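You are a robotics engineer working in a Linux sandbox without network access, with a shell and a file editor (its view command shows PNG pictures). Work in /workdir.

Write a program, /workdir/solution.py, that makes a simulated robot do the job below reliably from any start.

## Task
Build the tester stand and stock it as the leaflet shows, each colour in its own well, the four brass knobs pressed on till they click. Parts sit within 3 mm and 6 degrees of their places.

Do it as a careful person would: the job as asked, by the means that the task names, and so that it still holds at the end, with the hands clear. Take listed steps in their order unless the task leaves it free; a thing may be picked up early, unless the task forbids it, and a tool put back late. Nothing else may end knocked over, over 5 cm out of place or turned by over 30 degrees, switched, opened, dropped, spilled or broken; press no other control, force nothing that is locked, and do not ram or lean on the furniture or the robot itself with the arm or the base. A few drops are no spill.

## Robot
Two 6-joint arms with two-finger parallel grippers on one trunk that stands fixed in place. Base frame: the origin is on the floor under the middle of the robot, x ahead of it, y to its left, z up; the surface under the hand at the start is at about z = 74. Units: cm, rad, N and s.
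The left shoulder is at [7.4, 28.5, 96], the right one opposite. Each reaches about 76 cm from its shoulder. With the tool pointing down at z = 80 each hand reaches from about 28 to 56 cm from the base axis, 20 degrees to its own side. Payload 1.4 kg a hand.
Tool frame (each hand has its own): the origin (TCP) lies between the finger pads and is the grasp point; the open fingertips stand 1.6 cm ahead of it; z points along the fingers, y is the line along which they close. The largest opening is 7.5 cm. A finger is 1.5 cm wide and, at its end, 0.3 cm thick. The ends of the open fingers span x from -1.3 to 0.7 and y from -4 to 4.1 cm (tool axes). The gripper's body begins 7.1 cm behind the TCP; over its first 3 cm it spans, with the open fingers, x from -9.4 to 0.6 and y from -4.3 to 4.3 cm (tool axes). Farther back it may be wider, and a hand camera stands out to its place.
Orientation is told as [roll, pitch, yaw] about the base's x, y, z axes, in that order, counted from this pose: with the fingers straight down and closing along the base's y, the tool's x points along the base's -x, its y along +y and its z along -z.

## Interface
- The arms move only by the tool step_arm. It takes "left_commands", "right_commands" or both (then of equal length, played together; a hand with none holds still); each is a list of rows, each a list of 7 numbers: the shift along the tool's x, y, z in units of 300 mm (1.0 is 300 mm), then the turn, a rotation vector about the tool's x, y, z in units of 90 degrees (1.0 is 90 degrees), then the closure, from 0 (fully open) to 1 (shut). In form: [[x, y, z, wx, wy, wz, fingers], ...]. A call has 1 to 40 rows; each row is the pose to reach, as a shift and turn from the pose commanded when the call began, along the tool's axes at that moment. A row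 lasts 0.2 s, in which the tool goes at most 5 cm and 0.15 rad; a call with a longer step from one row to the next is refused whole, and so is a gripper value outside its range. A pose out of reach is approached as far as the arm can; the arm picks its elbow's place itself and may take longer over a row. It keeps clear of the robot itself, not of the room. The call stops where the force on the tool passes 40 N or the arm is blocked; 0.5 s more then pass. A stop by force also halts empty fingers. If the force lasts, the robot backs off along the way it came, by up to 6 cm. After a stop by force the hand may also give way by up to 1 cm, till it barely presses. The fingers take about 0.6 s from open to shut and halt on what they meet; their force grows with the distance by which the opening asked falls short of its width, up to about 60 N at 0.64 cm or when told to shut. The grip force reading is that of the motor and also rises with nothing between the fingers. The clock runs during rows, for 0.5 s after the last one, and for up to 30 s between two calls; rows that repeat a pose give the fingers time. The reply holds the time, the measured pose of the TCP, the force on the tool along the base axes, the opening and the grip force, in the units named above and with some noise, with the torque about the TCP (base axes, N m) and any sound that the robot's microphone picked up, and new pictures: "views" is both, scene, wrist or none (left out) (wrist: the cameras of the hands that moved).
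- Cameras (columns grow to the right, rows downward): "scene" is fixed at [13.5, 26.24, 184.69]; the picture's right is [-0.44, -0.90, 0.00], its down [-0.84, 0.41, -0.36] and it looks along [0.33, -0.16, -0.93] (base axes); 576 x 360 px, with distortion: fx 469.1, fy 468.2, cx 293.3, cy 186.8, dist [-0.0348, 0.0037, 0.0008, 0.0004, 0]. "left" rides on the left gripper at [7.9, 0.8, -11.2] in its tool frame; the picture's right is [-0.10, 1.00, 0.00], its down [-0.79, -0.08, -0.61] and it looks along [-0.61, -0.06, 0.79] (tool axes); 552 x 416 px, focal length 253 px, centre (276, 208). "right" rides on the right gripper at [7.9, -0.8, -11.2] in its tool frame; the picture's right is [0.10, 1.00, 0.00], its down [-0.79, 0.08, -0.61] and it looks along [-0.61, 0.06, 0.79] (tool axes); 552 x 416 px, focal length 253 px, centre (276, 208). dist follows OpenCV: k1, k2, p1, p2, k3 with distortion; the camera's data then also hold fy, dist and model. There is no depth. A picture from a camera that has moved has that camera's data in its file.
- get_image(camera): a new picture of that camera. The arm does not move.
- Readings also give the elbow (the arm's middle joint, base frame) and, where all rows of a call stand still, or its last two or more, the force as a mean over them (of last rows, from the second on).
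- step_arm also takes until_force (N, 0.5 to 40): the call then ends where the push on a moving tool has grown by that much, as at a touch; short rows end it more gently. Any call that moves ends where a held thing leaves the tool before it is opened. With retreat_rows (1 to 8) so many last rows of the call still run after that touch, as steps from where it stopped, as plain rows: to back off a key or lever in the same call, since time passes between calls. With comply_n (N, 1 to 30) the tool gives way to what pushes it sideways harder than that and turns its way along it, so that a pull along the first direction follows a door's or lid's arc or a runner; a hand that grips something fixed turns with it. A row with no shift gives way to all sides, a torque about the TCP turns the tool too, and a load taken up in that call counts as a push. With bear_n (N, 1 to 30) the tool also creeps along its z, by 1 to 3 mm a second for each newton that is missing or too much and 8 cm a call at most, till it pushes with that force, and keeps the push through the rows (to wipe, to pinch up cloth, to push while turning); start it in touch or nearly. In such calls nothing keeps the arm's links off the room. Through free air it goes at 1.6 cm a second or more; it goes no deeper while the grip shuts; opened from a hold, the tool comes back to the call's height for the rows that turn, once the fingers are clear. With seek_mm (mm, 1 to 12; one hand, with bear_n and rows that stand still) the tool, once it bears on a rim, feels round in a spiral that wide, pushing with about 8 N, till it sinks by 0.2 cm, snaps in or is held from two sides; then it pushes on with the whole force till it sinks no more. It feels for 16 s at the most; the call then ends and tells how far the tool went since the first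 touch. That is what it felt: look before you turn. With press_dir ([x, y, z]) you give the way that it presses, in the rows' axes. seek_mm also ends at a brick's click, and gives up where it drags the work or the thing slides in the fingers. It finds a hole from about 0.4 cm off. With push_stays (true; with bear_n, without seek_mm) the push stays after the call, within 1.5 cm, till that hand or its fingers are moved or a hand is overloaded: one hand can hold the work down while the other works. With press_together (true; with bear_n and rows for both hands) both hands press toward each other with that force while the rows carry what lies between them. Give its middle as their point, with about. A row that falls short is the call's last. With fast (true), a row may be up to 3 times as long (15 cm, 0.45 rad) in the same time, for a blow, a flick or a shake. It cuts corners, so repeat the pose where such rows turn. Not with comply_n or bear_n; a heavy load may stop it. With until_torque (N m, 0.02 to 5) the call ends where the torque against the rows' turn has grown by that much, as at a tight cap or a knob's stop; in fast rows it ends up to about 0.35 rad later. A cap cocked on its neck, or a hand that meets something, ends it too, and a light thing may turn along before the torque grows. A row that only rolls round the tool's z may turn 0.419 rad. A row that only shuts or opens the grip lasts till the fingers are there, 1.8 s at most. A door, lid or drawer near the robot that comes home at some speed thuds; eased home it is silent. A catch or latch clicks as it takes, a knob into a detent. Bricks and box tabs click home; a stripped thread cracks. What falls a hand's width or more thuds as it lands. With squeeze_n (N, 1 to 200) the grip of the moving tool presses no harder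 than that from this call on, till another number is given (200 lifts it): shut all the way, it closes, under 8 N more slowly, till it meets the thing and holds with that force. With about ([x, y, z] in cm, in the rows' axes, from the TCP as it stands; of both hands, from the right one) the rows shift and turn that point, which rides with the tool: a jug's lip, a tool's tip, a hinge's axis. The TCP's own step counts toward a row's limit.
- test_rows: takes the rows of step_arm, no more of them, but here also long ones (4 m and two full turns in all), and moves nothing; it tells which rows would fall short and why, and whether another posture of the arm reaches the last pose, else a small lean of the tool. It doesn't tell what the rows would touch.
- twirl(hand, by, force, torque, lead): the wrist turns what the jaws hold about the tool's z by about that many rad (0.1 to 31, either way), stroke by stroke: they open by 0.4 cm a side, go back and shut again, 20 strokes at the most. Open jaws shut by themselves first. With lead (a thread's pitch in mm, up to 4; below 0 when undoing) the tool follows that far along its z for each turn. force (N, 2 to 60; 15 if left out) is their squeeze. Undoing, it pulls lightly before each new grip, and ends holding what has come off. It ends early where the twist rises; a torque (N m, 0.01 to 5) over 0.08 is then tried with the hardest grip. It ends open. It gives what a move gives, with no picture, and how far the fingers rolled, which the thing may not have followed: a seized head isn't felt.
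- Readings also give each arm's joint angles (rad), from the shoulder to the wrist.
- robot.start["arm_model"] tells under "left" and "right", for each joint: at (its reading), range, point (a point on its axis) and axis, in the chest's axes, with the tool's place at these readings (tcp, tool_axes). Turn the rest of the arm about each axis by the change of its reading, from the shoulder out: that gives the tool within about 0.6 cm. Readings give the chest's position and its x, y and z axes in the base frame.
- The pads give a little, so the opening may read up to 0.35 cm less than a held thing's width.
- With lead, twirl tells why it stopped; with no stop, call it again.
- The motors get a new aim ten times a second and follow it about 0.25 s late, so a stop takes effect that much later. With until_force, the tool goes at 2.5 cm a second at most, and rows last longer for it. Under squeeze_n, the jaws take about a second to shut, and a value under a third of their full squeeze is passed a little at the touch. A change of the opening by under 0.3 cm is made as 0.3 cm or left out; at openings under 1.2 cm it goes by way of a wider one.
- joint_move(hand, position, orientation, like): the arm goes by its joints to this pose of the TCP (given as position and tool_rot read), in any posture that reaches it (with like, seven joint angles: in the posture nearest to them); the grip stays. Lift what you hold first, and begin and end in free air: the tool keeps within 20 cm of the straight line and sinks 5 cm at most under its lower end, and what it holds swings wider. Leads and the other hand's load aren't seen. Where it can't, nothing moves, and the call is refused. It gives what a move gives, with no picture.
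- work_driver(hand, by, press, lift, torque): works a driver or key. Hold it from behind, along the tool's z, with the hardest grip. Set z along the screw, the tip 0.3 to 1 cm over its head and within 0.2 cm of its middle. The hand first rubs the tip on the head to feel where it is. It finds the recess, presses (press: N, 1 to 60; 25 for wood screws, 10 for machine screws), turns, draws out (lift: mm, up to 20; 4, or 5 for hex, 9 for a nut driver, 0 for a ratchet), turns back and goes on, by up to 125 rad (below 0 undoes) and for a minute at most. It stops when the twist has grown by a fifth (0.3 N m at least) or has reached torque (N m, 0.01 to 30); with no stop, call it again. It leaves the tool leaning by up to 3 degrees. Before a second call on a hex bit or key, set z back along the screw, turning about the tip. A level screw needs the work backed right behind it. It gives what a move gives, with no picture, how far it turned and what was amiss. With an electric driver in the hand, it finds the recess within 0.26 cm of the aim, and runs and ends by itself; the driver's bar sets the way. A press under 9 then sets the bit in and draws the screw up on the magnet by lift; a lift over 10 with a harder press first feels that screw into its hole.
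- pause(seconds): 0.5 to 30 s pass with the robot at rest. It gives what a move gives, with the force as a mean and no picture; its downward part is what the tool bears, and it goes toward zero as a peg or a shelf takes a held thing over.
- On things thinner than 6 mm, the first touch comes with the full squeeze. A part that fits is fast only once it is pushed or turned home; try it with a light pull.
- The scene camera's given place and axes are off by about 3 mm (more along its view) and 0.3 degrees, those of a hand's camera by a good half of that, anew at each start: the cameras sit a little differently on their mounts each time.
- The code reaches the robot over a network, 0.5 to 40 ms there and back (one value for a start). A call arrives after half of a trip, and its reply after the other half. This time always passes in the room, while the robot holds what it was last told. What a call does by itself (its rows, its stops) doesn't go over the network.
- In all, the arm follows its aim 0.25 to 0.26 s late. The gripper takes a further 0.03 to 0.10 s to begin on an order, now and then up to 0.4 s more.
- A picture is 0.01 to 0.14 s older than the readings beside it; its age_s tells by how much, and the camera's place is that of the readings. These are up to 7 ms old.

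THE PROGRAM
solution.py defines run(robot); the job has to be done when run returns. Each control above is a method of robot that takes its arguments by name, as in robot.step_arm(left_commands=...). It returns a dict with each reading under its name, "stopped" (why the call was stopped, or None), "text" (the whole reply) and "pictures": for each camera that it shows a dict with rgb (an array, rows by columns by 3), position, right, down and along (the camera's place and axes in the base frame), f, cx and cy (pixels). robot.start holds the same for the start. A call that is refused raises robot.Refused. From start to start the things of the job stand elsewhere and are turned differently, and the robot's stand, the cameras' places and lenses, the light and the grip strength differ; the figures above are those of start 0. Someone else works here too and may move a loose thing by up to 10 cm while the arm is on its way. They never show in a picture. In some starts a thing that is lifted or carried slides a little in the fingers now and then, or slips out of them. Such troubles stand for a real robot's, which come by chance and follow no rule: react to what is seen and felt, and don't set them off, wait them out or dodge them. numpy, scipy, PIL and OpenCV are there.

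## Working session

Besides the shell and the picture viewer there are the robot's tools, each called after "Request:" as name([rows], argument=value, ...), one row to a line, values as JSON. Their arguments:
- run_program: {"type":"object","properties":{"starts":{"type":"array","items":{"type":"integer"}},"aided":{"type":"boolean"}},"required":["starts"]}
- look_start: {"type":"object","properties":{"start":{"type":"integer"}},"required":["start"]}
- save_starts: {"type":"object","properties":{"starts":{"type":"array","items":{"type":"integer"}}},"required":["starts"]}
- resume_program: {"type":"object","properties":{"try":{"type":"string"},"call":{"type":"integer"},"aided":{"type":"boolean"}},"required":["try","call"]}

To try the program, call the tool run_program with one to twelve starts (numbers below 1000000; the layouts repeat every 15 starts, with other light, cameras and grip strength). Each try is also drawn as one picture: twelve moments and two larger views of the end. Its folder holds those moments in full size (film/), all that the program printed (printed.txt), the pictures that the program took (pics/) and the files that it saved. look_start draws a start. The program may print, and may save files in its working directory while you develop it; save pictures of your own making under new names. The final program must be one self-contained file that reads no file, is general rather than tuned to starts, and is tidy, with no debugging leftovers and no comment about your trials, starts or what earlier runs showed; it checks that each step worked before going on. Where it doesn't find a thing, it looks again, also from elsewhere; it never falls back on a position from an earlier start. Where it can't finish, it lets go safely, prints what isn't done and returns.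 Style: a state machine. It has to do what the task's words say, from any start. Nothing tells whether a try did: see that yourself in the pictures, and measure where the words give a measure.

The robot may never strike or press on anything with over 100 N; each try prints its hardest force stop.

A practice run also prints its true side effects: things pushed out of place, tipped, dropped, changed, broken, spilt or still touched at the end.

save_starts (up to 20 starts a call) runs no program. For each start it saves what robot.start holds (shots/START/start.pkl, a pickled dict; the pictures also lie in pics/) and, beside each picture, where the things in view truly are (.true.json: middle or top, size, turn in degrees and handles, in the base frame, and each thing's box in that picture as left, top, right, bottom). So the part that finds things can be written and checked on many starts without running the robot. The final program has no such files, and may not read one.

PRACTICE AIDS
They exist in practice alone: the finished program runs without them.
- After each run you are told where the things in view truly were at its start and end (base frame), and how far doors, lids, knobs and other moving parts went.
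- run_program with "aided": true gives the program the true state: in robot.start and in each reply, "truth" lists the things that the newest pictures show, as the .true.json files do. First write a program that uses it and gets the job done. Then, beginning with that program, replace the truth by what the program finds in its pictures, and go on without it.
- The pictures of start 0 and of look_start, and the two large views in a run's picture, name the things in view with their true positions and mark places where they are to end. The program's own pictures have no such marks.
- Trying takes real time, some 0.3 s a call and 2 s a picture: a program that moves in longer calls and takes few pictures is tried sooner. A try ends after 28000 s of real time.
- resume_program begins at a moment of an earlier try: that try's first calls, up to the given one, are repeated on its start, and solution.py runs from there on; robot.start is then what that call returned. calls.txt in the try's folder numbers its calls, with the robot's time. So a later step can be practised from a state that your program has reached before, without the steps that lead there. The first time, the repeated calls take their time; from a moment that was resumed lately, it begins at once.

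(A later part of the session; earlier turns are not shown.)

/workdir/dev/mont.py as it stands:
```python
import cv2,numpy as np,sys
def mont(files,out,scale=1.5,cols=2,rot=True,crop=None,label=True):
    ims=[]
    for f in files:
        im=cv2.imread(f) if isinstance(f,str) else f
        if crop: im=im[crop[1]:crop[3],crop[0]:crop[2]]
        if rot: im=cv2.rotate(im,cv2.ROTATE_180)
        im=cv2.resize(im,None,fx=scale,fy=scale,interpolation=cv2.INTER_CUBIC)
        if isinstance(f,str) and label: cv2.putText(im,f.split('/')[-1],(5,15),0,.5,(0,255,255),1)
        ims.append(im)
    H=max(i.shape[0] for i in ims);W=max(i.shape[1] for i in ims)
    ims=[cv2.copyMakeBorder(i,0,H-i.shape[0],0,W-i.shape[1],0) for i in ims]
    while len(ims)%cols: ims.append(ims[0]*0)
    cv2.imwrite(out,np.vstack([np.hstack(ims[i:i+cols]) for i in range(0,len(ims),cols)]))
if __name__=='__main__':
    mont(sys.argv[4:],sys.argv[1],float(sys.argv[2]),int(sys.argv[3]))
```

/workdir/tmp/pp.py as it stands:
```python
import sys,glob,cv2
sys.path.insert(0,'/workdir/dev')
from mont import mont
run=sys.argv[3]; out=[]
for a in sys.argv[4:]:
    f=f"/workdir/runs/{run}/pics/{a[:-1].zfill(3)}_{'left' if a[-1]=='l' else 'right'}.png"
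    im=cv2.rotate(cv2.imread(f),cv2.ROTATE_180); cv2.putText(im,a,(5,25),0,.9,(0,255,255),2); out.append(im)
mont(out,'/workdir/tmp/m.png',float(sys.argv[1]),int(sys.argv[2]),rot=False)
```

View /workdir/tmp/m.png

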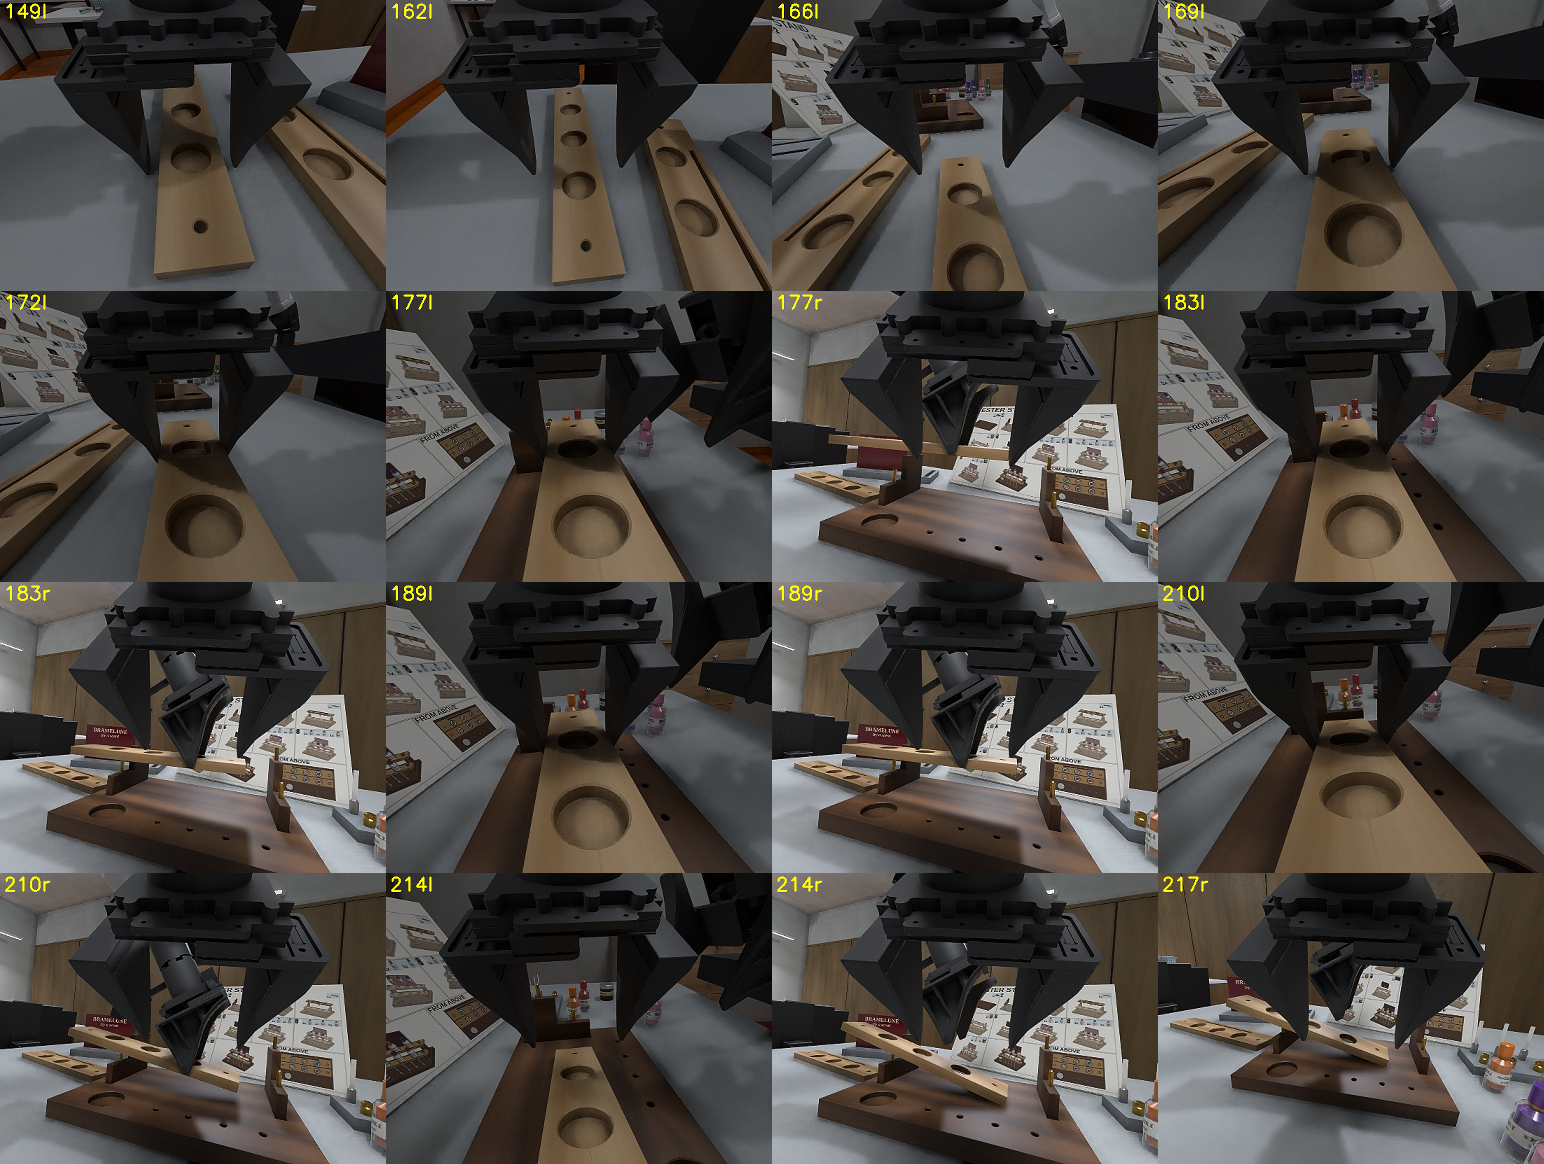

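```bash
cd /workdir; python3 dev/build.py stop=17; cat src/55_scene.py
```

```text
2433 lines


# ---------------------------------------------------------------- the things on the table

INKS = {"green": (0.25, 0.43, 0.25), "orange": (0.7, 0.42, 0.25), "blue": (0.19, 0.27, 0.52),
        "pink": (0.72, 0.46, 0.55), "purple": (0.29, 0.2, 0.4), "red": (0.52, 0.19, 0.19)}
LEANING = spreads((0.05, 0.15, 0.1), (0.5, 3.5, 0.3))


def sliding(pose, distance, degrees):
    """The spread of a thing that slides and turns on the table."""
    to_own = adjoint(frame(pose[:3, :3].T))
    return to_own @ spreads((distance, distance, 0), (0, 0, degrees)) @ to_own.T


def on_table(pose):
    return flat(*pose[:2, 3], yaw_of(pose))


class Seat:
    """A place on a carrier (None for the table), and how deep a thing goes into it."""

    way_in = np.zeros(3)

    def __init__(self, carrier, place, depth=0.0):
        self.carrier, self.place, self.depth = carrier, place, depth

    @property
    def pose(self):
        return self.place if self.carrier is None else self.carrier.pose @ self.place

    @property
    def guides(self):
        """The things that have to be seen to know where the seat is."""
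        return [self.carrier] if self.carrier else []


class ShelfSeat(Seat):
    """A pair of pins, wherever the panels stand in their slots. The shelf comes in from the front, clear of the step behind."""

    way_in = np.array([-1.3, 0, 0])

    def __init__(self, base, panels, pin, hole_x):
        self.carrier, self.panels, self.pin, self.hole_x, self.depth = base, panels, pin, hole_x, PIN

    @property
    def place(self):
        right, left = (apply(panel.place, (self.pin[0], 0, self.pin[1])) for panel in self.panels)
        across = left - right
        return frame(rot_z(np.arctan2(-across[0], across[1])), (left + right) / 2) @ shift(-self.hole_x)

    @property
    def guides(self):
        return self.panels


class Scene:
    def __init__(self, belief):
        self.belief, self.things = belief, []
        self.base = self.add("base", BASE, BASE_GRIP)
        self.rack = self.add("rack", RACK, RACK_GRIP)
        self.panels = [self.add("side panel", PANEL, PANEL_GRIP, Seat(self.rack, shift(0, y, 0.6), 1.4)) for y in POCKET_YS]
        self.board = self.add("name board", BOARD, BOARD_GRIP, Seat(self.rack, shift(-1.5, 4.2, 0.4), 1.6))
        self.upper = self.add("slotted shelf", SLOTTED_SHELF, SLOTTED_GRIP)
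        self.lower = self.add("plain shelf", PLAIN_SHELF, PLAIN_GRIP)
        self.tray = self.add("tray", TRAY)
        self.knobs = [self.add("knob", KNOB, KNOB_GRIP, Seat(self.tray, shift(-2.2, y, TRAY_TOP), 0.6)) for y in TRAY_YS]
        self.holders = [self.add("blotter holder", HOLDER, HOLDER_GRIP, Seat(self.tray, shift(2.2, y, 0.6), PEG)) for y in TRAY_YS]
        self.easel = self.add("easel", EASEL)
        self.leaflet = self.add("leaflet", LEAFLET).put(self.easel, shift(z=0.55) @ frame(rot_y(rad(30))), spreads(0, 0))
        self.testers = {colour: self.add(f"{colour} tester", tester_bottle(colour), TESTER_GRIP) for colour in INKS}
        self.jar = self.add("jar", JAR, JAR_GRIP)
        self.structure = [*self.panels, self.lower, self.upper]

    def add(self, name, shape, grip=None, seat=None):
        thing = Thing(self.belief, name, shape, grip)
        self.things.append(thing)
        if seat:
            thing.put(seat.carrier, seat.place, SEATED).seat = seat
        return thing

    def group(self, first, without=()):
        """A thing and all that rests on it."""
        return [first] + [t for part in self.things if part.carrier is first and part not in without for t in self.group(part, without)]

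    def known(self, without=()):
        return [t for t in self.things if t.known and t not in without]

    def roots(self):
        return [t for t in self.things if t.carrier is None]

    def missing(self):
        return [t for t in self.roots() if not t.known]

    def room_around(self, thing, poses):
        """The gap between the thing, were it at each of the poses, and all that doesn't rest on it."""
        low, high = thing.shape.low, thing.shape.high
        xs, ys = (np.linspace(a, b, int((b - a) / 2) + 3) for a, b in zip(low[:2], high[:2]))
        points = apply(poses, lattice(xs, ys, np.arange(0, high[2], 1.5) + 0.7))
        return clearance(points, np.zeros(points.shape[1]), self.known(without=self.group(thing)))

    def free_spots(self, thing, side, posture=np.eye(4)):
        """Poses for a thing on one side of the table, with room all round."""
        turns = range(-180, 180, 30) if thing.grip.round else (-30, -15, 0, 15, 30)
        poses = flat(*grid(range(30, 58, 3), MIRROR[side] * np.arange(5, 45, 3), rad(turns))) @ posture
        return poses[self.room_around(thing, poses) > 2.9]

    def sightings(self, picture, thing):
        """Places where the picture may show the thing, each with its slack. One that has been seen before may have fallen over."""
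        def all_over(step, yaws):
            return flat(*grid(np.arange(21, 68 if small else 80, step), np.arange(-62, 58, step), rad(yaws)))

        small = thing.shape.high[:2].max() < 3
        searches = [(all_over(0.5, 0), 0.3, 3) if small else (all_over(1, range(-48, 49, 6)), 0.6, 3)]
        if thing.may_fall and thing.last_seen is not None:
            searches.append((all_over(1, range(0, 360, 15)) @ thing.shape.lying, 0.5, 6))
        return [(place, sliding(place, cm, degrees))
                for places, cm, degrees in searches for place in likely_places(picture, self.group(thing), places)]

    def find(self, picture, thing):
        """Searches the picture for a thing anywhere on the table; True if it is there."""
        before = thing.place
        thing.put(None, flat(0, 0), spreads(0, 0))
        best, best_merit = None, 0
        for place, slack in self.sightings(picture, thing):
            thing.place = place
            if self.room_around(thing, place[None])[0] < -0.65:
                continue
            fit = Fit(picture, self.group(thing), self.known(), slack).run()
            unmistakable = fit.count > 200 and fit.share > 0.93
            tint = max(fit.tint() or 0, 0.4 * unmistakable)
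            if thing.fallen:  # Its colours show less truly, so its edges have to be the plainer.
                tint = 0.45 * (tint > 0.18 and fit.share > 0.74 and fit.count > 75)
            merit = (fit.share + tint - thing.shape.crisp - 0.45) * fit.count
            if fit.count > 0.2 * len(fit.edges) + 30 and fit.share > thing.shape.crisp and tint > 0.35 and merit > best_merit:
                best, best_merit = (place, fit), merit
        if best is None:
            thing.place = before
            if thing.known:
                thing.loosen(sliding(before, 0.5, 2))
            return False
        thing.place = best[0]
        best[1].accept(sliding(thing.place, 4, 15))
        thing.seat, thing.last_seen = None, thing.pose
        return True

    def slacks(self, thing):
        """How far the thing may have gone unnoticed: as a rule, and after each kind of mishap."""
        if thing.carrier is None:
            return sliding(thing.pose, 0.02, 0.08), sliding(thing.pose, 0.6, 3)
        if isinstance(thing.carrier, Thing):
            return spreads(0.005, 0.02), LEANING if thing is self.board else spreads(0.05, 1.0) if thing.settled else spreads(0.25, 2.5)
        return thing.slip(0.02, 0.2), spreads((0.04, 0.04, 0.6), 0.5), thing.slip(0.08, 5)

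    def observe(self, picture, group, needed):
        """Fits a group to the picture: True if it is there, False if it plainly isn't, None if that can't be told."""
        crisp = group[0].shape.crisp
        usual, *mishaps = (Fit(picture, group, self.known(), slack) for slack in self.slacks(group[0]))
        if usual.count < (min(20, len(group[0].shape.edges) / 4) if needed else 40):
            return None
        best = usual.run()
        doubt = 0.85 if isinstance(group[0].carrier, Limb) else crisp - (0.07 if needed else 0.2)
        if usual.surprise > 4.5 or usual.share < doubt:
            mishap = max((fit.run() for fit in mishaps), key=lambda fit: fit.share - 0.02 * fit.surprise)
            if usual.surprise > 4.5 or mishap.share > max(usual.share + 0.12 + 3 / max(usual.count, 1), crisp - 0.07):
                best = mishap
        if best.surprise < 4.5 and best.share > crisp - (0.18 if needed and best is usual and not group[0].may_fall else 0.07):
            best.accept()
            return True
        return False if best.share < crisp - 0.25 or (best.tint() or 1) < 0.15 else None

    def study(self, picture, needed=()):
        """Corrects the camera and all things in sight, the needed ones each by itself. Returns the verdict on each."""
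        roots = [t for t in self.roots() if t.known]
        parts = [t for t in needed if t.carrier is not None]
        verdicts = {}
        for thing in roots + parts:
            verdicts[thing] = self.observe(picture, self.group(thing, parts), thing in needed)
            if verdicts[thing] is False and thing.carrier is None:
                verdicts[thing] = self.find(picture, thing)
        return verdicts

    def read_plan(self, picture):
        """The testers in the order of the leaflet's plan, or None unless its colours are plain to see."""
        fit = Fit(picture, [self.leaflet], self.known(), spreads(0.1, 0.3)).run()
        dots = np.array([*PLAN_DOTS, BLANK_PAPER])
        pixels = picture.pixels(apply(fit.relative, dots[:, None] + lattice(0, (-0.08, 0, 0.08), (-0.08, 0, 0.08))))
        if not picture.shows(pixels).all() or not fit.unhidden(dots, fit.solids).all():
            return None
        colours = picture.colour[picture.index(pixels)].mean(1)
        misses = norm(chroma(colours[:-1] / colours[-1])[:, None] - chroma(np.array(list(INKS.values()))), axis=2)
        rows, order = linear_sum_assignment(misses ** 2)
        return [self.testers[list(INKS)[i]] for i in order] if misses[rows, order].max() < 0.13 else None
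```

```bash
cd /workdir; cat src/40_vision.py
```

```text
# ---------------------------------------------------------------- pictures

CAMERA_PLACE = np.array([7.9, 0.8, -11.2])
CAMERA_AXES = np.array([[-0.096, 0.9954, 0.001], [-0.786, -0.076, -0.6135], [-0.6107, -0.059, 0.7897]])
FINGER = np.array([(0.65, 0.0, 1.3), (0.65, 0.3, 1.3), (-0.7, 0.0, 1.5), (-0.7, 0.3, 1.5), (0.65, 0.7, -1.6), (-3.1, 0.0, -1.6),
                   (0.65, 2.4, -5.2), (-5.2, 0.0, -3.9), (0.65, 2.4, -7.1), (0.65, 0.0, -7.1), (-5.2, 0.0, -7.1)])
COLOURS = {"walnut": (0.62, 0.44, 0.33), "shaded walnut": (0.4, 0.28, 0.2), "maple": (1.1, 0.93, 0.7), "maroon": (0.34, 0.15, 0.15),
           "grey": (0.56, 0.58, 0.6), "brass": (0.6, 0.46, 0.17), "coffee": (0.25, 0.19, 0.16), "print": (0.45, 0.35, 0.31),
           "lid": (0.65, 0.6, 0.59), "label": (0.6, 0.53, 0.38),
           "green": (0.33, 0.68, 0.32), "orange": (1.1, 0.66, 0.37), "blue": (0.26, 0.41, 0.85),
           "pink": (1.02, 0.63, 0.78), "purple": (0.6, 0.38, 0.85), "red": (0.78, 0.26, 0.24)}


def nominal_mount(side):
    m = MIRROR[side]
    axes = CAMERA_AXES * [1, m, 1] * np.array([m, 1, 1])[:, None]
    return frame(Rotation.from_matrix(axes.T).as_matrix(), CAMERA_PLACE * [1, m, 1])


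def chroma(rgb):
    return rgb / (np.sum(rgb, -1, keepdims=True) + 1e-6)


def likeness(rgb, name):
    """How much white-balanced colours look like the named one, from 0 to 1."""
    wanted = np.array(COLOURS[name])
    leeway = 0.02 + 0.25 * norm(chroma(wanted) - 1 / 3)
    lightness = np.log((rgb.sum(-1) + 0.03) / wanted.sum()) / (0.15 + 4 * leeway)
    return np.exp(-0.5 * ((chroma(rgb) - chroma(wanted)) ** 2).sum(-1) / leeway ** 2 - 0.5 * lightness ** 2)


class Picture:
    """A hand camera's picture. It is of use until that arm moves."""

    def __init__(self, data, limb, white=None):
        rgb = np.asarray(data["rgb"], np.float32)
        self.camera, self.focal = limb.camera, data["f"]
        self.centre = np.array([data["cx"] - 0.5, data["cy"] - 0.5])
        self.size = np.array(rgb.shape[1::-1])
        self.white = np.percentile(rgb[:self.size[1] // 2:4, ::4], 90, axis=(0, 1)).astype(np.float32) if white is None else white
        self.colour, self.colour_maps = rgb / self.white, {}
        self.smooth = cv2.GaussianBlur(self.colour ** 0.8, (0, 0), 0.6)
        self.blocked = np.zeros(rgb.shape[:2], np.uint8)
        self.block_fingers(limb, 4)
        self.block_out(limb, [(0.7, y, z) for y in (-6.5, 6.5) for z in (-6.7, -11.0)], 4)

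    def pixels(self, in_camera):
        return in_camera[..., :2] / np.maximum(in_camera[..., 2:], 0.5) * self.focal + self.centre

    def index(self, pixels):
        whole = np.clip(pixels.round().astype(int), 0, self.size - 1)
        return whole[..., 1], whole[..., 0]

    def block_out(self, limb, in_tool, margin):
        points = apply(inv(self.camera.pose) @ limb.pose, in_tool)
        if points[:, 2].min() > 0.5:
            hull = cv2.convexHull(np.clip(self.pixels(points), -5000, 5000).round().astype(np.int32))
            cv2.fillConvexPoly(self.blocked, hull, 1)
            cv2.polylines(self.blocked, [hull], True, 1, 2 * margin + 1)

    def block_spheres(self, centres, radii):
        for point, radius in zip(apply(inv(self.camera.pose), centres), radii):
            if point[2] > radius + 1:
                cv2.circle(self.blocked, self.pixels(point).round().astype(int).tolist(), int(self.focal * radius / point[2]), 1, -1)

    def block_fingers(self, limb, margin):
        for sign in (1, -1):
            finger = (FINGER + [0, limb.width / 2, 0]) * [1, sign, 1]
            for part in (finger[:6], finger[4:]):
                self.block_out(limb, part, margin)

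    def shows(self, pixels):
        return ((pixels > 3) & (pixels < self.size - 4)).all(-1) & (self.blocked[self.index(pixels)] == 0)

    @cached_property
    def response(self):
        """For eight directions, the strength of the best edge across it within three pixels."""
        gx, gy = (cv2.Sobel(self.smooth, cv2.CV_32F, *order) / 8 for order in ((1, 0), (0, 1)))
        xx, xy, yy = (gx * gx).sum(2), (gx * gy).sum(2), (gy * gy).sum(2)
        strength = np.minimum(np.sqrt(xx + yy) / 0.08, 1) * (self.blocked == 0)
        direction = np.arctan2(2 * xy, xx - yy)
        disc = cv2.getStructuringElement(cv2.MORPH_ELLIPSE, (7, 7))
        maps = [strength * np.maximum(np.cos(direction - k * np.pi / 4), 0) ** 2 for k in range(8)]
        return np.array([cv2.GaussianBlur(cv2.dilate(m, disc), (0, 0), 1.5) for m in maps])

    def colour_scores(self, colour, in_camera):
        if colour not in self.colour_maps:
            scores = np.where(self.blocked, 0, cv2.blur(likeness(self.colour, colour), (3, 3)) - 0.2)
            scores[[0, -1]] = scores[:, [0, -1]] = 0
            self.colour_maps[colour] = scores
        return self.colour_maps[colour][self.index(self.pixels(in_camera))]

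    def project(self, T, edges):
        """Edge samples under one pose in the camera's axes, or a stack of poses: points, pixels and normals."""
        points = apply(T, edges[:, :3])
        pixels = self.pixels(points)
        along = self.pixels(apply(T, edges[:, :3] + 0.01 * edges[:, 3:])) - pixels
        along /= norm(along, axis=-1, keepdims=True) + 1e-12
        return points, pixels, along[..., ::-1] * (-1, 1)

    def edge_scores(self, poses, edges):
        _, pixels, normals = self.project(poses, edges)
        bins = np.round(np.arctan2(normals[..., 1], normals[..., 0]) * 8 / np.pi).astype(int) % 8
        return np.where(self.shows(pixels), self.response[(bins, *self.index(pixels))] - 0.3, 0).mean(-1), pixels

    def nearest_edges(self, pixels, normals, reach):
        """Along each normal, the offset of the likeliest edge within reach pixels, and how clear it is (0 to 1)."""
        offsets = np.arange(-reach - 1.5, reach + 1.6, 0.5)
        tangents = normals[:, ::-1] * (1, -1)
        profile = 0
        for aside in (-1, 0, 1):
            at = (pixels[:, None] + offsets[:, None] * normals[:, None] + aside * tangents[:, None]).astype(np.float32)
            profile = profile + cv2.remap(self.smooth, at[..., 0], at[..., 1], cv2.INTER_LINEAR, borderMode=cv2.BORDER_REPLICATE) / 3
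        slope = norm(profile[:, 2:] - profile[:, :-2], axis=2)
        before, here, after, offsets = slope[:, :-2], slope[:, 1:-1], slope[:, 2:], offsets[2:-2]
        merit = np.sqrt(here) * ((here >= before) & (here >= after)) * np.exp(-0.5 * (offsets / reach) ** 2)
        best = np.arange(len(pixels)), merit.argmax(1)
        fine = 0.25 * (before[best] - after[best]) / np.minimum(before[best] - 2 * here[best] + after[best], -1e-9)
        clarity = np.clip((here[best] - 0.015) / 0.06, 0, 1) * (merit[best] > 0)
        return offsets[best[1]] + np.clip(fine, -0.5, 0.5), clarity


def distinct_best(scores, pixels, apart, keep):
    chosen = []
    for i in np.argsort(-scores)[:300]:
        if all(np.abs(pixels[i] - pixels[k]).mean() > apart for k in chosen):
            chosen.append(i)
        if len(chosen) == keep:
            break
    return chosen


class Fit:
    """Matches the edges of things that move as one to a picture.

    The unknown is a twist of the first thing as the camera sees it; the belief, and any slack, hold it to zero.
    Misses count in pixels or, close up, in units of FINEST cm.
    """

    INDEPENDENT, FINEST = 20, 0.07

    def __init__(self, picture, group, others=(), slack=0):
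        self.picture, self.thing, self.slack = picture, group[0], slack
        back = inv(self.thing.pose)
        self.group = [(t, back @ t.pose) for t in group]
        self.solids = self.group + [(t, back @ t.pose) for t in others if t not in group]
        self.guess = inv(back @ picture.camera.pose)
        self.H = self.thing.sensitivity_from(picture.camera)
        self.prior = self.thing.belief.spread(self.H) + spreads(0.015, 0.05) + slack
        self.x = np.zeros(6)
        self.edges = self.visible_edges()
        points, pixels, _ = picture.project(self.guess, self.edges)
        self.count = int((picture.shows(pixels) & (points[:, 2] > 1)).sum())
        self.share = self.surprise = 0

    @property
    def relative(self):
        return self.guess @ twist(self.x)

    def unhidden(self, points, solids):
        eye, clear = inv(self.relative)[:3, 3], np.ones(len(points), bool)
        for thing, T in solids:
            back = inv(T)
            clear &= ~thing.shape.hides(apply(back, points), apply(back, eye))
        return clear

    def visible_edges(self):
        eye, edges = inv(self.relative)[:3, 3], []
        for thing, T in self.group:
            own = thing.shape.edges_from(apply(inv(T), eye))
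            edges.append(np.hstack([apply(T, own[:, :3]), own[:, 3:] @ T[:3, :3].T]))
        edges = np.vstack(edges)
        return edges[self.unhidden(edges[:, :3], self.solids)]

    def refine(self, x, reaches):
        """The twist that puts the edges on those nearby, with the rows, misses and weights of that match."""
        picture, information = self.picture, np.linalg.inv(self.prior)
        for reach in reaches:
            points, pixels, normals = picture.project(self.guess @ twist(x), self.edges)
            seen = picture.shows(pixels) & (points[:, 2] > 1)
            if seen.sum() < 6:
                return x, np.zeros((0, 6)), np.zeros(0), np.zeros(0), np.zeros(0)
            own, normals = self.edges[seen, :3], normals[seen]
            grain = np.maximum(self.FINEST * picture.focal / points[seen, 2:], 1)
            offsets, clarity = picture.nearest_edges(pixels[seen], normals * grain, reach)
            targets, normals = pixels[seen] + offsets[:, None] * normals * grain, normals / grain
            for _ in range(4):
                T = self.guess @ twist(x)
                points = apply(T, own)
                misses = ((targets - picture.pixels(points)) * normals).sum(1)
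                pull = np.c_[normals, -(normals * points[:, :2]).sum(1) / points[:, 2]] * picture.focal / points[:, 2:]
                J = np.c_[pull @ self.guess[:3, :3], np.cross(own, pull @ T[:3, :3])]
                weights = clarity / (1 + (misses / (0.25 * reach)) ** 2) / (0.4 * reach) ** 2
                step = np.linalg.solve(J.T @ (J * weights[:, None]) + information, J.T @ (weights * misses) - information @ x)
                x, misses = x + step, misses - J @ step
        return x, J, misses, weights, clarity

    def starts(self):
        """The guess and, if the edges may be far from it, the best of many random twists."""
        def poses_at(xs):
            return self.guess @ frame(Rotation.from_rotvec(xs[:, 3:]).as_matrix(), xs[:, :3])

        edges = self.edges[self.picture.shows(self.picture.project(self.guess, self.edges)[1])]
        edges = edges[::max(1, len(edges) // 70)]
        draws = np.random.default_rng(0).multivariate_normal(np.zeros(6), self.prior, 2400, method="eigh")
        scatter = np.median(norm(self.picture.pixels(apply(poses_at(draws[:30]), edges[:, :3])).std(0), axis=1))
        if scatter < 1.5:
            return [np.zeros(6)], (4, 2.5)
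        xs = 1.3 * draws[:int(25 * scatter ** 2)]
        if scatter > 6:
            best = xs[distinct_best(*self.picture.edge_scores(poses_at(xs), edges), 4, 8)]
            xs = (best[:, None] + 0.3 * draws[:200]).reshape(-1, 6)
        return [np.zeros(6)] + list(xs[distinct_best(*self.picture.edge_scores(poses_at(xs), edges), 2.5, 5)]), (6, 4, 2.5)

    def run(self):
        if self.count < 8:
            return self
        information, best = np.linalg.inv(self.prior), -np.inf
        starts, reaches = self.starts()
        for x in starts:
            x, _, misses, _, clarity = self.refine(x, reaches)
            merit = (clarity * np.exp(-0.5 * (misses / 0.6) ** 2) - 0.25).sum() - 0.5 * x @ information @ x
            if merit > best:
                best, self.x = merit, x
        self.edges = self.visible_edges()
        self.x, J, misses, weights, clarity = self.refine(self.x, (2.5, 1.5, 1.5))
        self.count = len(misses)
        self.share = ((np.abs(misses) < 0.8) & (clarity > 0.1)).sum() / max(self.count, 1)
        weights = weights * min(1, self.INDEPENDENT / max(self.count, 1))
        self.weight, self.pull = J.T @ (J * weights[:, None]), J.T @ (weights * (misses + J @ self.x))
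        estimate = np.linalg.solve(self.weight + information, self.pull)
        self.surprise = np.sqrt(estimate @ information @ estimate)
        return self

    def tint(self):
        """How well the colours agree where the things should show them; None if none is in sight."""
        agreement = []
        for thing, T in self.group:
            for colour, points in thing.shape.spots.items():
                points = apply(T, points)
                pixels = self.picture.pixels(apply(self.relative, points))
                seen = self.picture.shows(pixels) & self.unhidden(points, [s for s in self.solids if s[0] is not thing])
                agreement += list(likeness(self.picture.colour[self.picture.index(pixels[seen])], colour))
        return np.mean(agreement) if agreement else None

    def accept(self, slack=0):
        self.thing.loosen(self.slack + slack)
        posterior = np.linalg.inv(self.weight + np.linalg.inv(self.prior + slack))
        self.thing.belief.learn(self.H, self.prior + slack, posterior @ self.pull, posterior)


def likely_places(picture, group, places, keep=4):
    """Of many places for the group's first thing, those where colours and edges agree best with the picture."""
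    back, to_camera = inv(group[0].pose), inv(picture.camera.pose)
    middles = apply(to_camera, places[:, :3, 3] + 2 * UP)
    pixels = picture.pixels(middles)
    places = places[(middles[:, 2] > 3) & ((pixels > -60) & (pixels < picture.size + 60)).all(1)]
    if len(places) == 0:
        return []
    tints = np.hstack([picture.colour_scores(colour, apply(to_camera @ places, apply(back @ thing.pose, points)))
                       for thing in group for colour, points in thing.shape.spots.items()]).mean(1)
    order = np.argsort(-tints)[:2500]
    places, tints = places[order], tints[order]
    group[0].place = places[0]
    edges = Fit(picture, group).edges
    scores, pixels = picture.edge_scores(to_camera @ places, edges[::max(1, len(edges) // 80)])
    return places[distinct_best(scores + tints, pixels, 6, keep)]
```

Request:
run_program(starts=[109], aided=true)

```text
start 109: the program ran to its end; ended at 301 s after 142 calls; force stops 0; side effects: none; picture: runs/046_start109/film.png
truly, at the start (base frame, cm): tester stand base middle [48.7, -2.8, 75.2], turned -83.0 degrees; stepped side panel middle [70.9, 24.3, 80.2], turned -71.0 degrees; stepped side panel middle [72.8, 19.1, 80.2], turned -71.0 degrees; plain shelf middle [39.9, 32.1, 74.7], turned -99.0 degrees; slotted shelf middle [51.3, 30.6, 74.7], turned -94.0 degrees; name board middle [66.1, 33.5, 80.6], turned -71.0 degrees; pink tester middle [34.8, -23.6, 78.1], turned 103.0 degrees; purple tester middle [39.9, -24.8, 78.1], turned -84.0 degrees; red tester middle [49.3, -32.7, 78.1], turned 173.0 degrees; green tester middle [31.2, -35.2, 78.1], turned -4.0 degrees; orange tester middle [51.5, -27.0, 78.1], turned 51.0 degrees; blue tester middle [37.8, -31.7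, 78.1], turned -13.0 degrees; blotter holder middle [62.0, -27.1, 78.8], turned -86.0 degrees; blotter holder middle [62.3, -31.6, 78.8], turned -86.0 degrees; blotter holder middle [62.6, -36.1, 78.8], turned -86.0 degrees; blotter holder middle [62.9, -40.6, 78.8], turned -86.0 degrees
truly, at the end (base frame, cm): tester stand base middle [48.7, -2.8, 75.2], turned -83.0 degrees; stepped side panel middle [50.0, 9.9, 80.4], turned -83.0 degrees; stepped side panel middle [53.2, -14.9, 80.4], turned -83.0 degrees; plain shelf middle [48.8, -2.8, 80.1], turned -83.0 degrees; slotted shelf middle [51.3, 30.6, 74.7], turned -94.0 degrees; name board middle [66.1, 33.5, 80.6], turned -71.0 degrees; pink tester middle [34.8, -23.6, 78.1], turned 103.0 degrees; purple tester middle [39.9, -24.8, 78.1], turned -84.0 degrees; red tester middle [49.3, -32.7, 78.1], turned 173.0 degrees; green tester middle [31.2, -35.2, 78.1], turned -4.0 degrees; orange tester middle [51.5, -27.0, 78.1], turned 51.0 degrees; blue tester middle [37.8, -31.7, 78.1], turned -13.0 degrees; blotter holder middle [62.0, -27.1, 78.8], turned -86.0 degrees; blotter holder middle [62.3, -31.6, 78.8], turned -86.0 degrees; blotter holder middle [62.6, -36.1, 78.8], turned -86.0 degrees; blotter holder middle [62.9, -40.6, 78.8], turned -86.0 degrees
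stopped for development
```

```bash
cd /workdir; cat src/35_belief.py; cat runs/045_start109/pics/134_left.json; cat dev/R.py; grep -n "^==" runs/046_start109/log.txt | tail -12
```

```text
# ---------------------------------------------------------------- what is known, and how well

SEATED = spreads((0.05, 0.05, 0.03), (0.3, 0.3, 0.4))


class Belief:
    """One Kalman filter over the errors in the poses of arms, cameras and things.

    Each member has a slot in the error vector, tells how its pose (a twist in its own axes)
    depends on that vector, and takes corrections.
    """

    def __init__(self):
        self.members, self.covariance = [], np.zeros((0, 0))

    def join(self, member, covariance):
        self.members.append(member)
        self.covariance = block_diag(self.covariance, covariance)
        return slice(len(self.covariance) - len(covariance), len(self.covariance))

    def spread(self, H):
        return H @ self.covariance @ H.T

    def learn(self, H, prior, x, posterior):
        """Takes in that H times the errors, once spread as prior, has been narrowed to x and posterior."""
        gain = np.linalg.solve(prior, H @ self.covariance).T
        self.covariance -= gain @ (prior - posterior) @ gain.T
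        self.covariance = (self.covariance + self.covariance.T) / 2
        for member in self.members:
            member.correct(gain[member.slot] @ x)

    def measure(self, H, x, deviation):
        self.learn(H, self.spread(H) + deviation ** 2 * np.eye(len(x)), x, 0)

    def loosen(self, slot, covariance, kept=1.0):
        self.covariance[slot] *= kept
        self.covariance[:, slot] *= kept
        self.covariance[slot, slot] += covariance

    def redefine(self, slot, H):
        F = np.eye(len(self.covariance))
        F[slot] = H
        self.covariance = F @ self.covariance @ F.T


class Thing:
    """Something whose place is kept relative to what carries it: another thing, an arm, or the table (None)."""

    def __init__(self, belief, name, shape=None, grip=None):
        self.belief, self.name, self.shape, self.grip = belief, name, shape, grip
        self.place = self.carrier = self.seat = self.last_seen = None
        self.shoved, self.settled, self.way_home = False, False, np.eye(4)
        self.slot = belief.join(self, spreads(0, 0))

    @property
    def root(self):
        return self.carrier.root if isinstance(self.carrier, Thing) else self

    @property
    def known(self):
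        return self.root.place is not None

    @property
    def pose(self):
        return self.place if self.carrier is None else self.carrier.pose @ self.place

    @property
    def home(self):
        """Where it would be if the robot had not shoved it."""
        return self.pose @ self.way_home

    @property
    def may_fall(self):
        return self.carrier is None and bool(self.grip and self.grip.fallen)

    @property
    def fallen(self):
        return self.carrier is None and on_its_side(self.place)

    def sensitivity(self):
        if self.carrier is None:
            H = np.zeros((6, len(self.belief.covariance)))
        else:
            H = adjoint(inv(self.place)) @ self.carrier.sensitivity()
        H[:, self.slot] += np.eye(6)
        return H

    def sensitivity_from(self, other):
        """The same for the pose as seen from another member."""
        return self.sensitivity() - adjoint(inv(self.pose) @ other.pose) @ other.sensitivity()

    def correct(self, change):
        if self.place is not None:
            self.place = self.place @ twist(change)

    def loosen(self, covariance):
        self.belief.loosen(self.slot, covariance)

    def put(self, carrier, place, covariance):
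        self.carrier, self.place = carrier, place
        self.belief.loosen(self.slot, covariance, kept=0.0)
        return self

    def shoved_from(self, home):
        self.shoved, self.way_home = True, inv(self.pose) @ home

    def forget(self):
        self.seat, self.settled, self.last_seen = None, False, self.pose if self.known else self.last_seen
        self.put(None, None, spreads(0, 0))

    def settle(self, seat):
        """Takes in that the thing is there to stay in a seat, whose place is known better than a picture tells."""
        self.put(seat.carrier, seat.place, SEATED)
        self.seat, self.settled = seat, True

    def hand_over(self, carrier):
        self.belief.redefine(self.slot, self.sensitivity_from(carrier))
        self.carrier, self.place = carrier, inv(carrier.pose) @ self.pose

    def slip(self, cm, degrees):
        """The spread of a held thing that slides between the pads."""
        to_own = adjoint(inv(self.place) @ frame(p=PINCH))
        return to_own @ spreads((cm, 0.1 * cm, cm), (degrees / 8, degrees, degrees / 8)) @ to_own.T

    def pinched_by(self, arm, hold):
        """Hands the thing to an arm whose fingers have centred it and squared it up; hold is the tool's pose as meant."""
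        self.hand_over(arm)
        to_own = adjoint(inv(self.place) @ frame(p=PINCH))
        self.loosen(to_own @ spreads((0.06, 0.3, 0.06), (2, 0.6, 2)) @ to_own.T)
        if self.grip.round:
            points = [(0, 0, apply(hold, PINCH)[2] + z) for z in (-1, 1)]
        else:
            points = apply(hold, PINCH + np.array([(-1, 0, -1), (1, 0, -1), (0, 0, 1)]))
        across = self.place[1, :3]
        H = np.c_[np.tile(across, (len(points), 1)), np.cross(points, across)] @ self.sensitivity_from(arm)
        self.belief.measure(H, -apply(self.place, points)[:, 1], 0.015)


class Limb:
    """An arm's true pose from its readings.

    Each joint is off by a constant and the whole arm by a small motion, which about cancel for a hand over the middle of the table.
    Each joint also lags by its gear's play, and the tool is off by a twist that changes as the arm moves.
    """

    OFFSETS = np.array([0.012, 0.012, 0.03, 0.06, 0.035, 0.06])
    PLAY = np.array([2.8, 1.2, 0.4, 0.6, 1.7, 1.1]) / 1000
    MOUNT, FLEX, JITTER = spreads(0.3, (0.2, 0.7, 0)), spreads(0.12, 0.28), spreads(0.03, 0.08)

    def __init__(self, belief, side):
        self.belief, self.side, self.q, self.width = belief, side, None, None
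        self.offsets, self.mount, self.flex, self.lag = np.zeros((4, 6))
        self.middle, self.via = np.array([40, MIRROR[side] * 29, 94]), []
        causes = block_diag(np.diag(self.OFFSETS), np.sqrt(self.MOUNT))
        causes[6:9, :6] = -jacobian(side, inverse(side, tool_pose(self.middle)), self.middle)[:3] * self.OFFSETS
        self.slot = belief.join(self, block_diag(causes @ causes.T, self.FLEX))
        self.camera = Thing(belief, "camera").put(self, nominal_mount(side), spreads(0.15, 0.22))

    @property
    def stand(self):
        return frame(p=self.middle) @ twist(self.mount) @ frame(p=-self.middle)

    def pose_at(self, q):
        return self.stand @ forward(self.side, q + self.offsets + self.lag) @ twist(self.flex)

    def joints_for(self, pose):
        return inverse(self.side, inv(self.stand) @ pose @ inv(twist(self.flex))) - self.offsets - self.lag

    def jacobian(self, q, point):
        return jacobian(self.side, q + self.offsets, apply(inv(self.stand), point))

    @property
    def pose(self):
        return self.pose_at(self.q)

    def sensitivity(self):
        pose, H = self.pose, np.zeros((6, len(self.belief.covariance)))
        joints = block_diag(pose[:3, :3].T, pose[:3, :3].T) @ self.jacobian(self.q, pose[:3, 3])
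        H[:, self.slot] = np.hstack([joints, adjoint(inv(pose) @ frame(p=self.middle)), np.eye(6)])
        return H

    def correct(self, change):
        self.offsets, self.mount, self.flex = np.array([self.offsets, self.mount, self.flex]) + change.reshape(3, 6)

    def read(self, reply):
        angles = Rotation.from_euler("xyz", reply[f"{self.side}_tool_rot"])
        q = inverse(self.side, frame(angles.as_matrix() @ TOOL_DOWN, reply[f"{self.side}_position"]))
        before = q if self.q is None else self.q
        for step in np.diff([before, *self.via, q], axis=0):
            self.lag = np.clip(self.lag - step * (np.abs(step) > self.PLAY / 3), -self.PLAY, self.PLAY)
        moved = norm(q - before)
        kept = np.exp(-moved / 0.9)
        noise = (1 - kept ** 2) * self.FLEX + min(0.1 + moved / 0.01, 1) * self.JITTER
        self.belief.loosen(slice(self.slot.stop - 6, self.slot.stop), noise, kept)
        self.q, self.flex, self.via, self.width = q, kept * self.flex, [], reply[f"{self.side}_width"]
{"position": [43.46, 44.49, 86.86], "right": [0.9608, -0.2762, 0.0234], "down": [-0.1454, -0.4305, 0.8908], "along": [-0.236, -0.8593, -0.4538], "f": 253.3, "cx": 276.0, "cy": 208.0, "age_s": 0.023}# offline replay: job,pics,truth = at(run,call)
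exec(open('/workdir/dev/S.py').read())
import os,json
exec(open('/workdir/dev/hooks.py').read())
LOGF=sys.stdout; os.makedirs('/workdir/tmp/o',exist_ok=True)
def png_for(d,side,meta):
    for f in sorted(glob.glob(f'{d}/pics/*_{side}.json')):
        j=json.load(open(f))
        if j.get('age_s')==meta.get('age_s') and np.allclose(j['position'],meta['position']): return f[:-4]+'png'
def at(run,call):
    d=f'/workdir/runs/{run}'; data,raw,truth=pickle.load(open(f'{d}/b{call:04d}.pkl','rb')); job=loads(data,None); pics={}
    for side,meta in raw.items():
        arm=getattr(job.body,side); rgb=cv2.cvtColor(cv2.imread(png_for(d,side,meta)),cv2.COLOR_BGR2RGB)
        pics[side]=job.body.picture(dict(meta,rgb=rgb),arm); pics[side].number=call
    DEV['truth']=truth; DEV['job']=job
    return job,pics,truth
def show(needed=(),scale=.7,cols=2,crop=None):
    os.chdir('/workdir/tmp/o')
    for f in glob.glob('*.jpg'): os.remove(f)
    flush_fits(needed); mont(sorted(glob.glob('*.jpg')),'/workdir/tmp/m.png',scale,cols,crop=crop); os.chdir('/workdir')
Thing.settled=False
Thing.last_seen=None
Arm.shunned=[]
154:== c92 t204 CARRY side panel (19)
161:== c96 t217 ALIGN side panel (19)
173:== c101 t225 INSERT side panel (19)
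184:== c107 t231 RELEASE side panel (19)
192:== c111 t237 PLAN plain shelf (18)
195:== c111 t237 PICK plain shelf (18)
209:== c120 t258 CARRY plain shelf (18)
218:== c126 t278 ALIGN plain shelf (18)
225:== c129 t283 INSERT plain shelf (18)
239:== c138 t295 RELEASE plain shelf (18)
247:== c142 t301 PLAN slotted shelf (17)
248:== end c142 t301
```

```bash
cd /workdir; python3 tmp/pp.py 0.9 3 045_start109 006l 010l 013l 134l 136l 143l 146l 162l 166l
```

```text
(no output)
```

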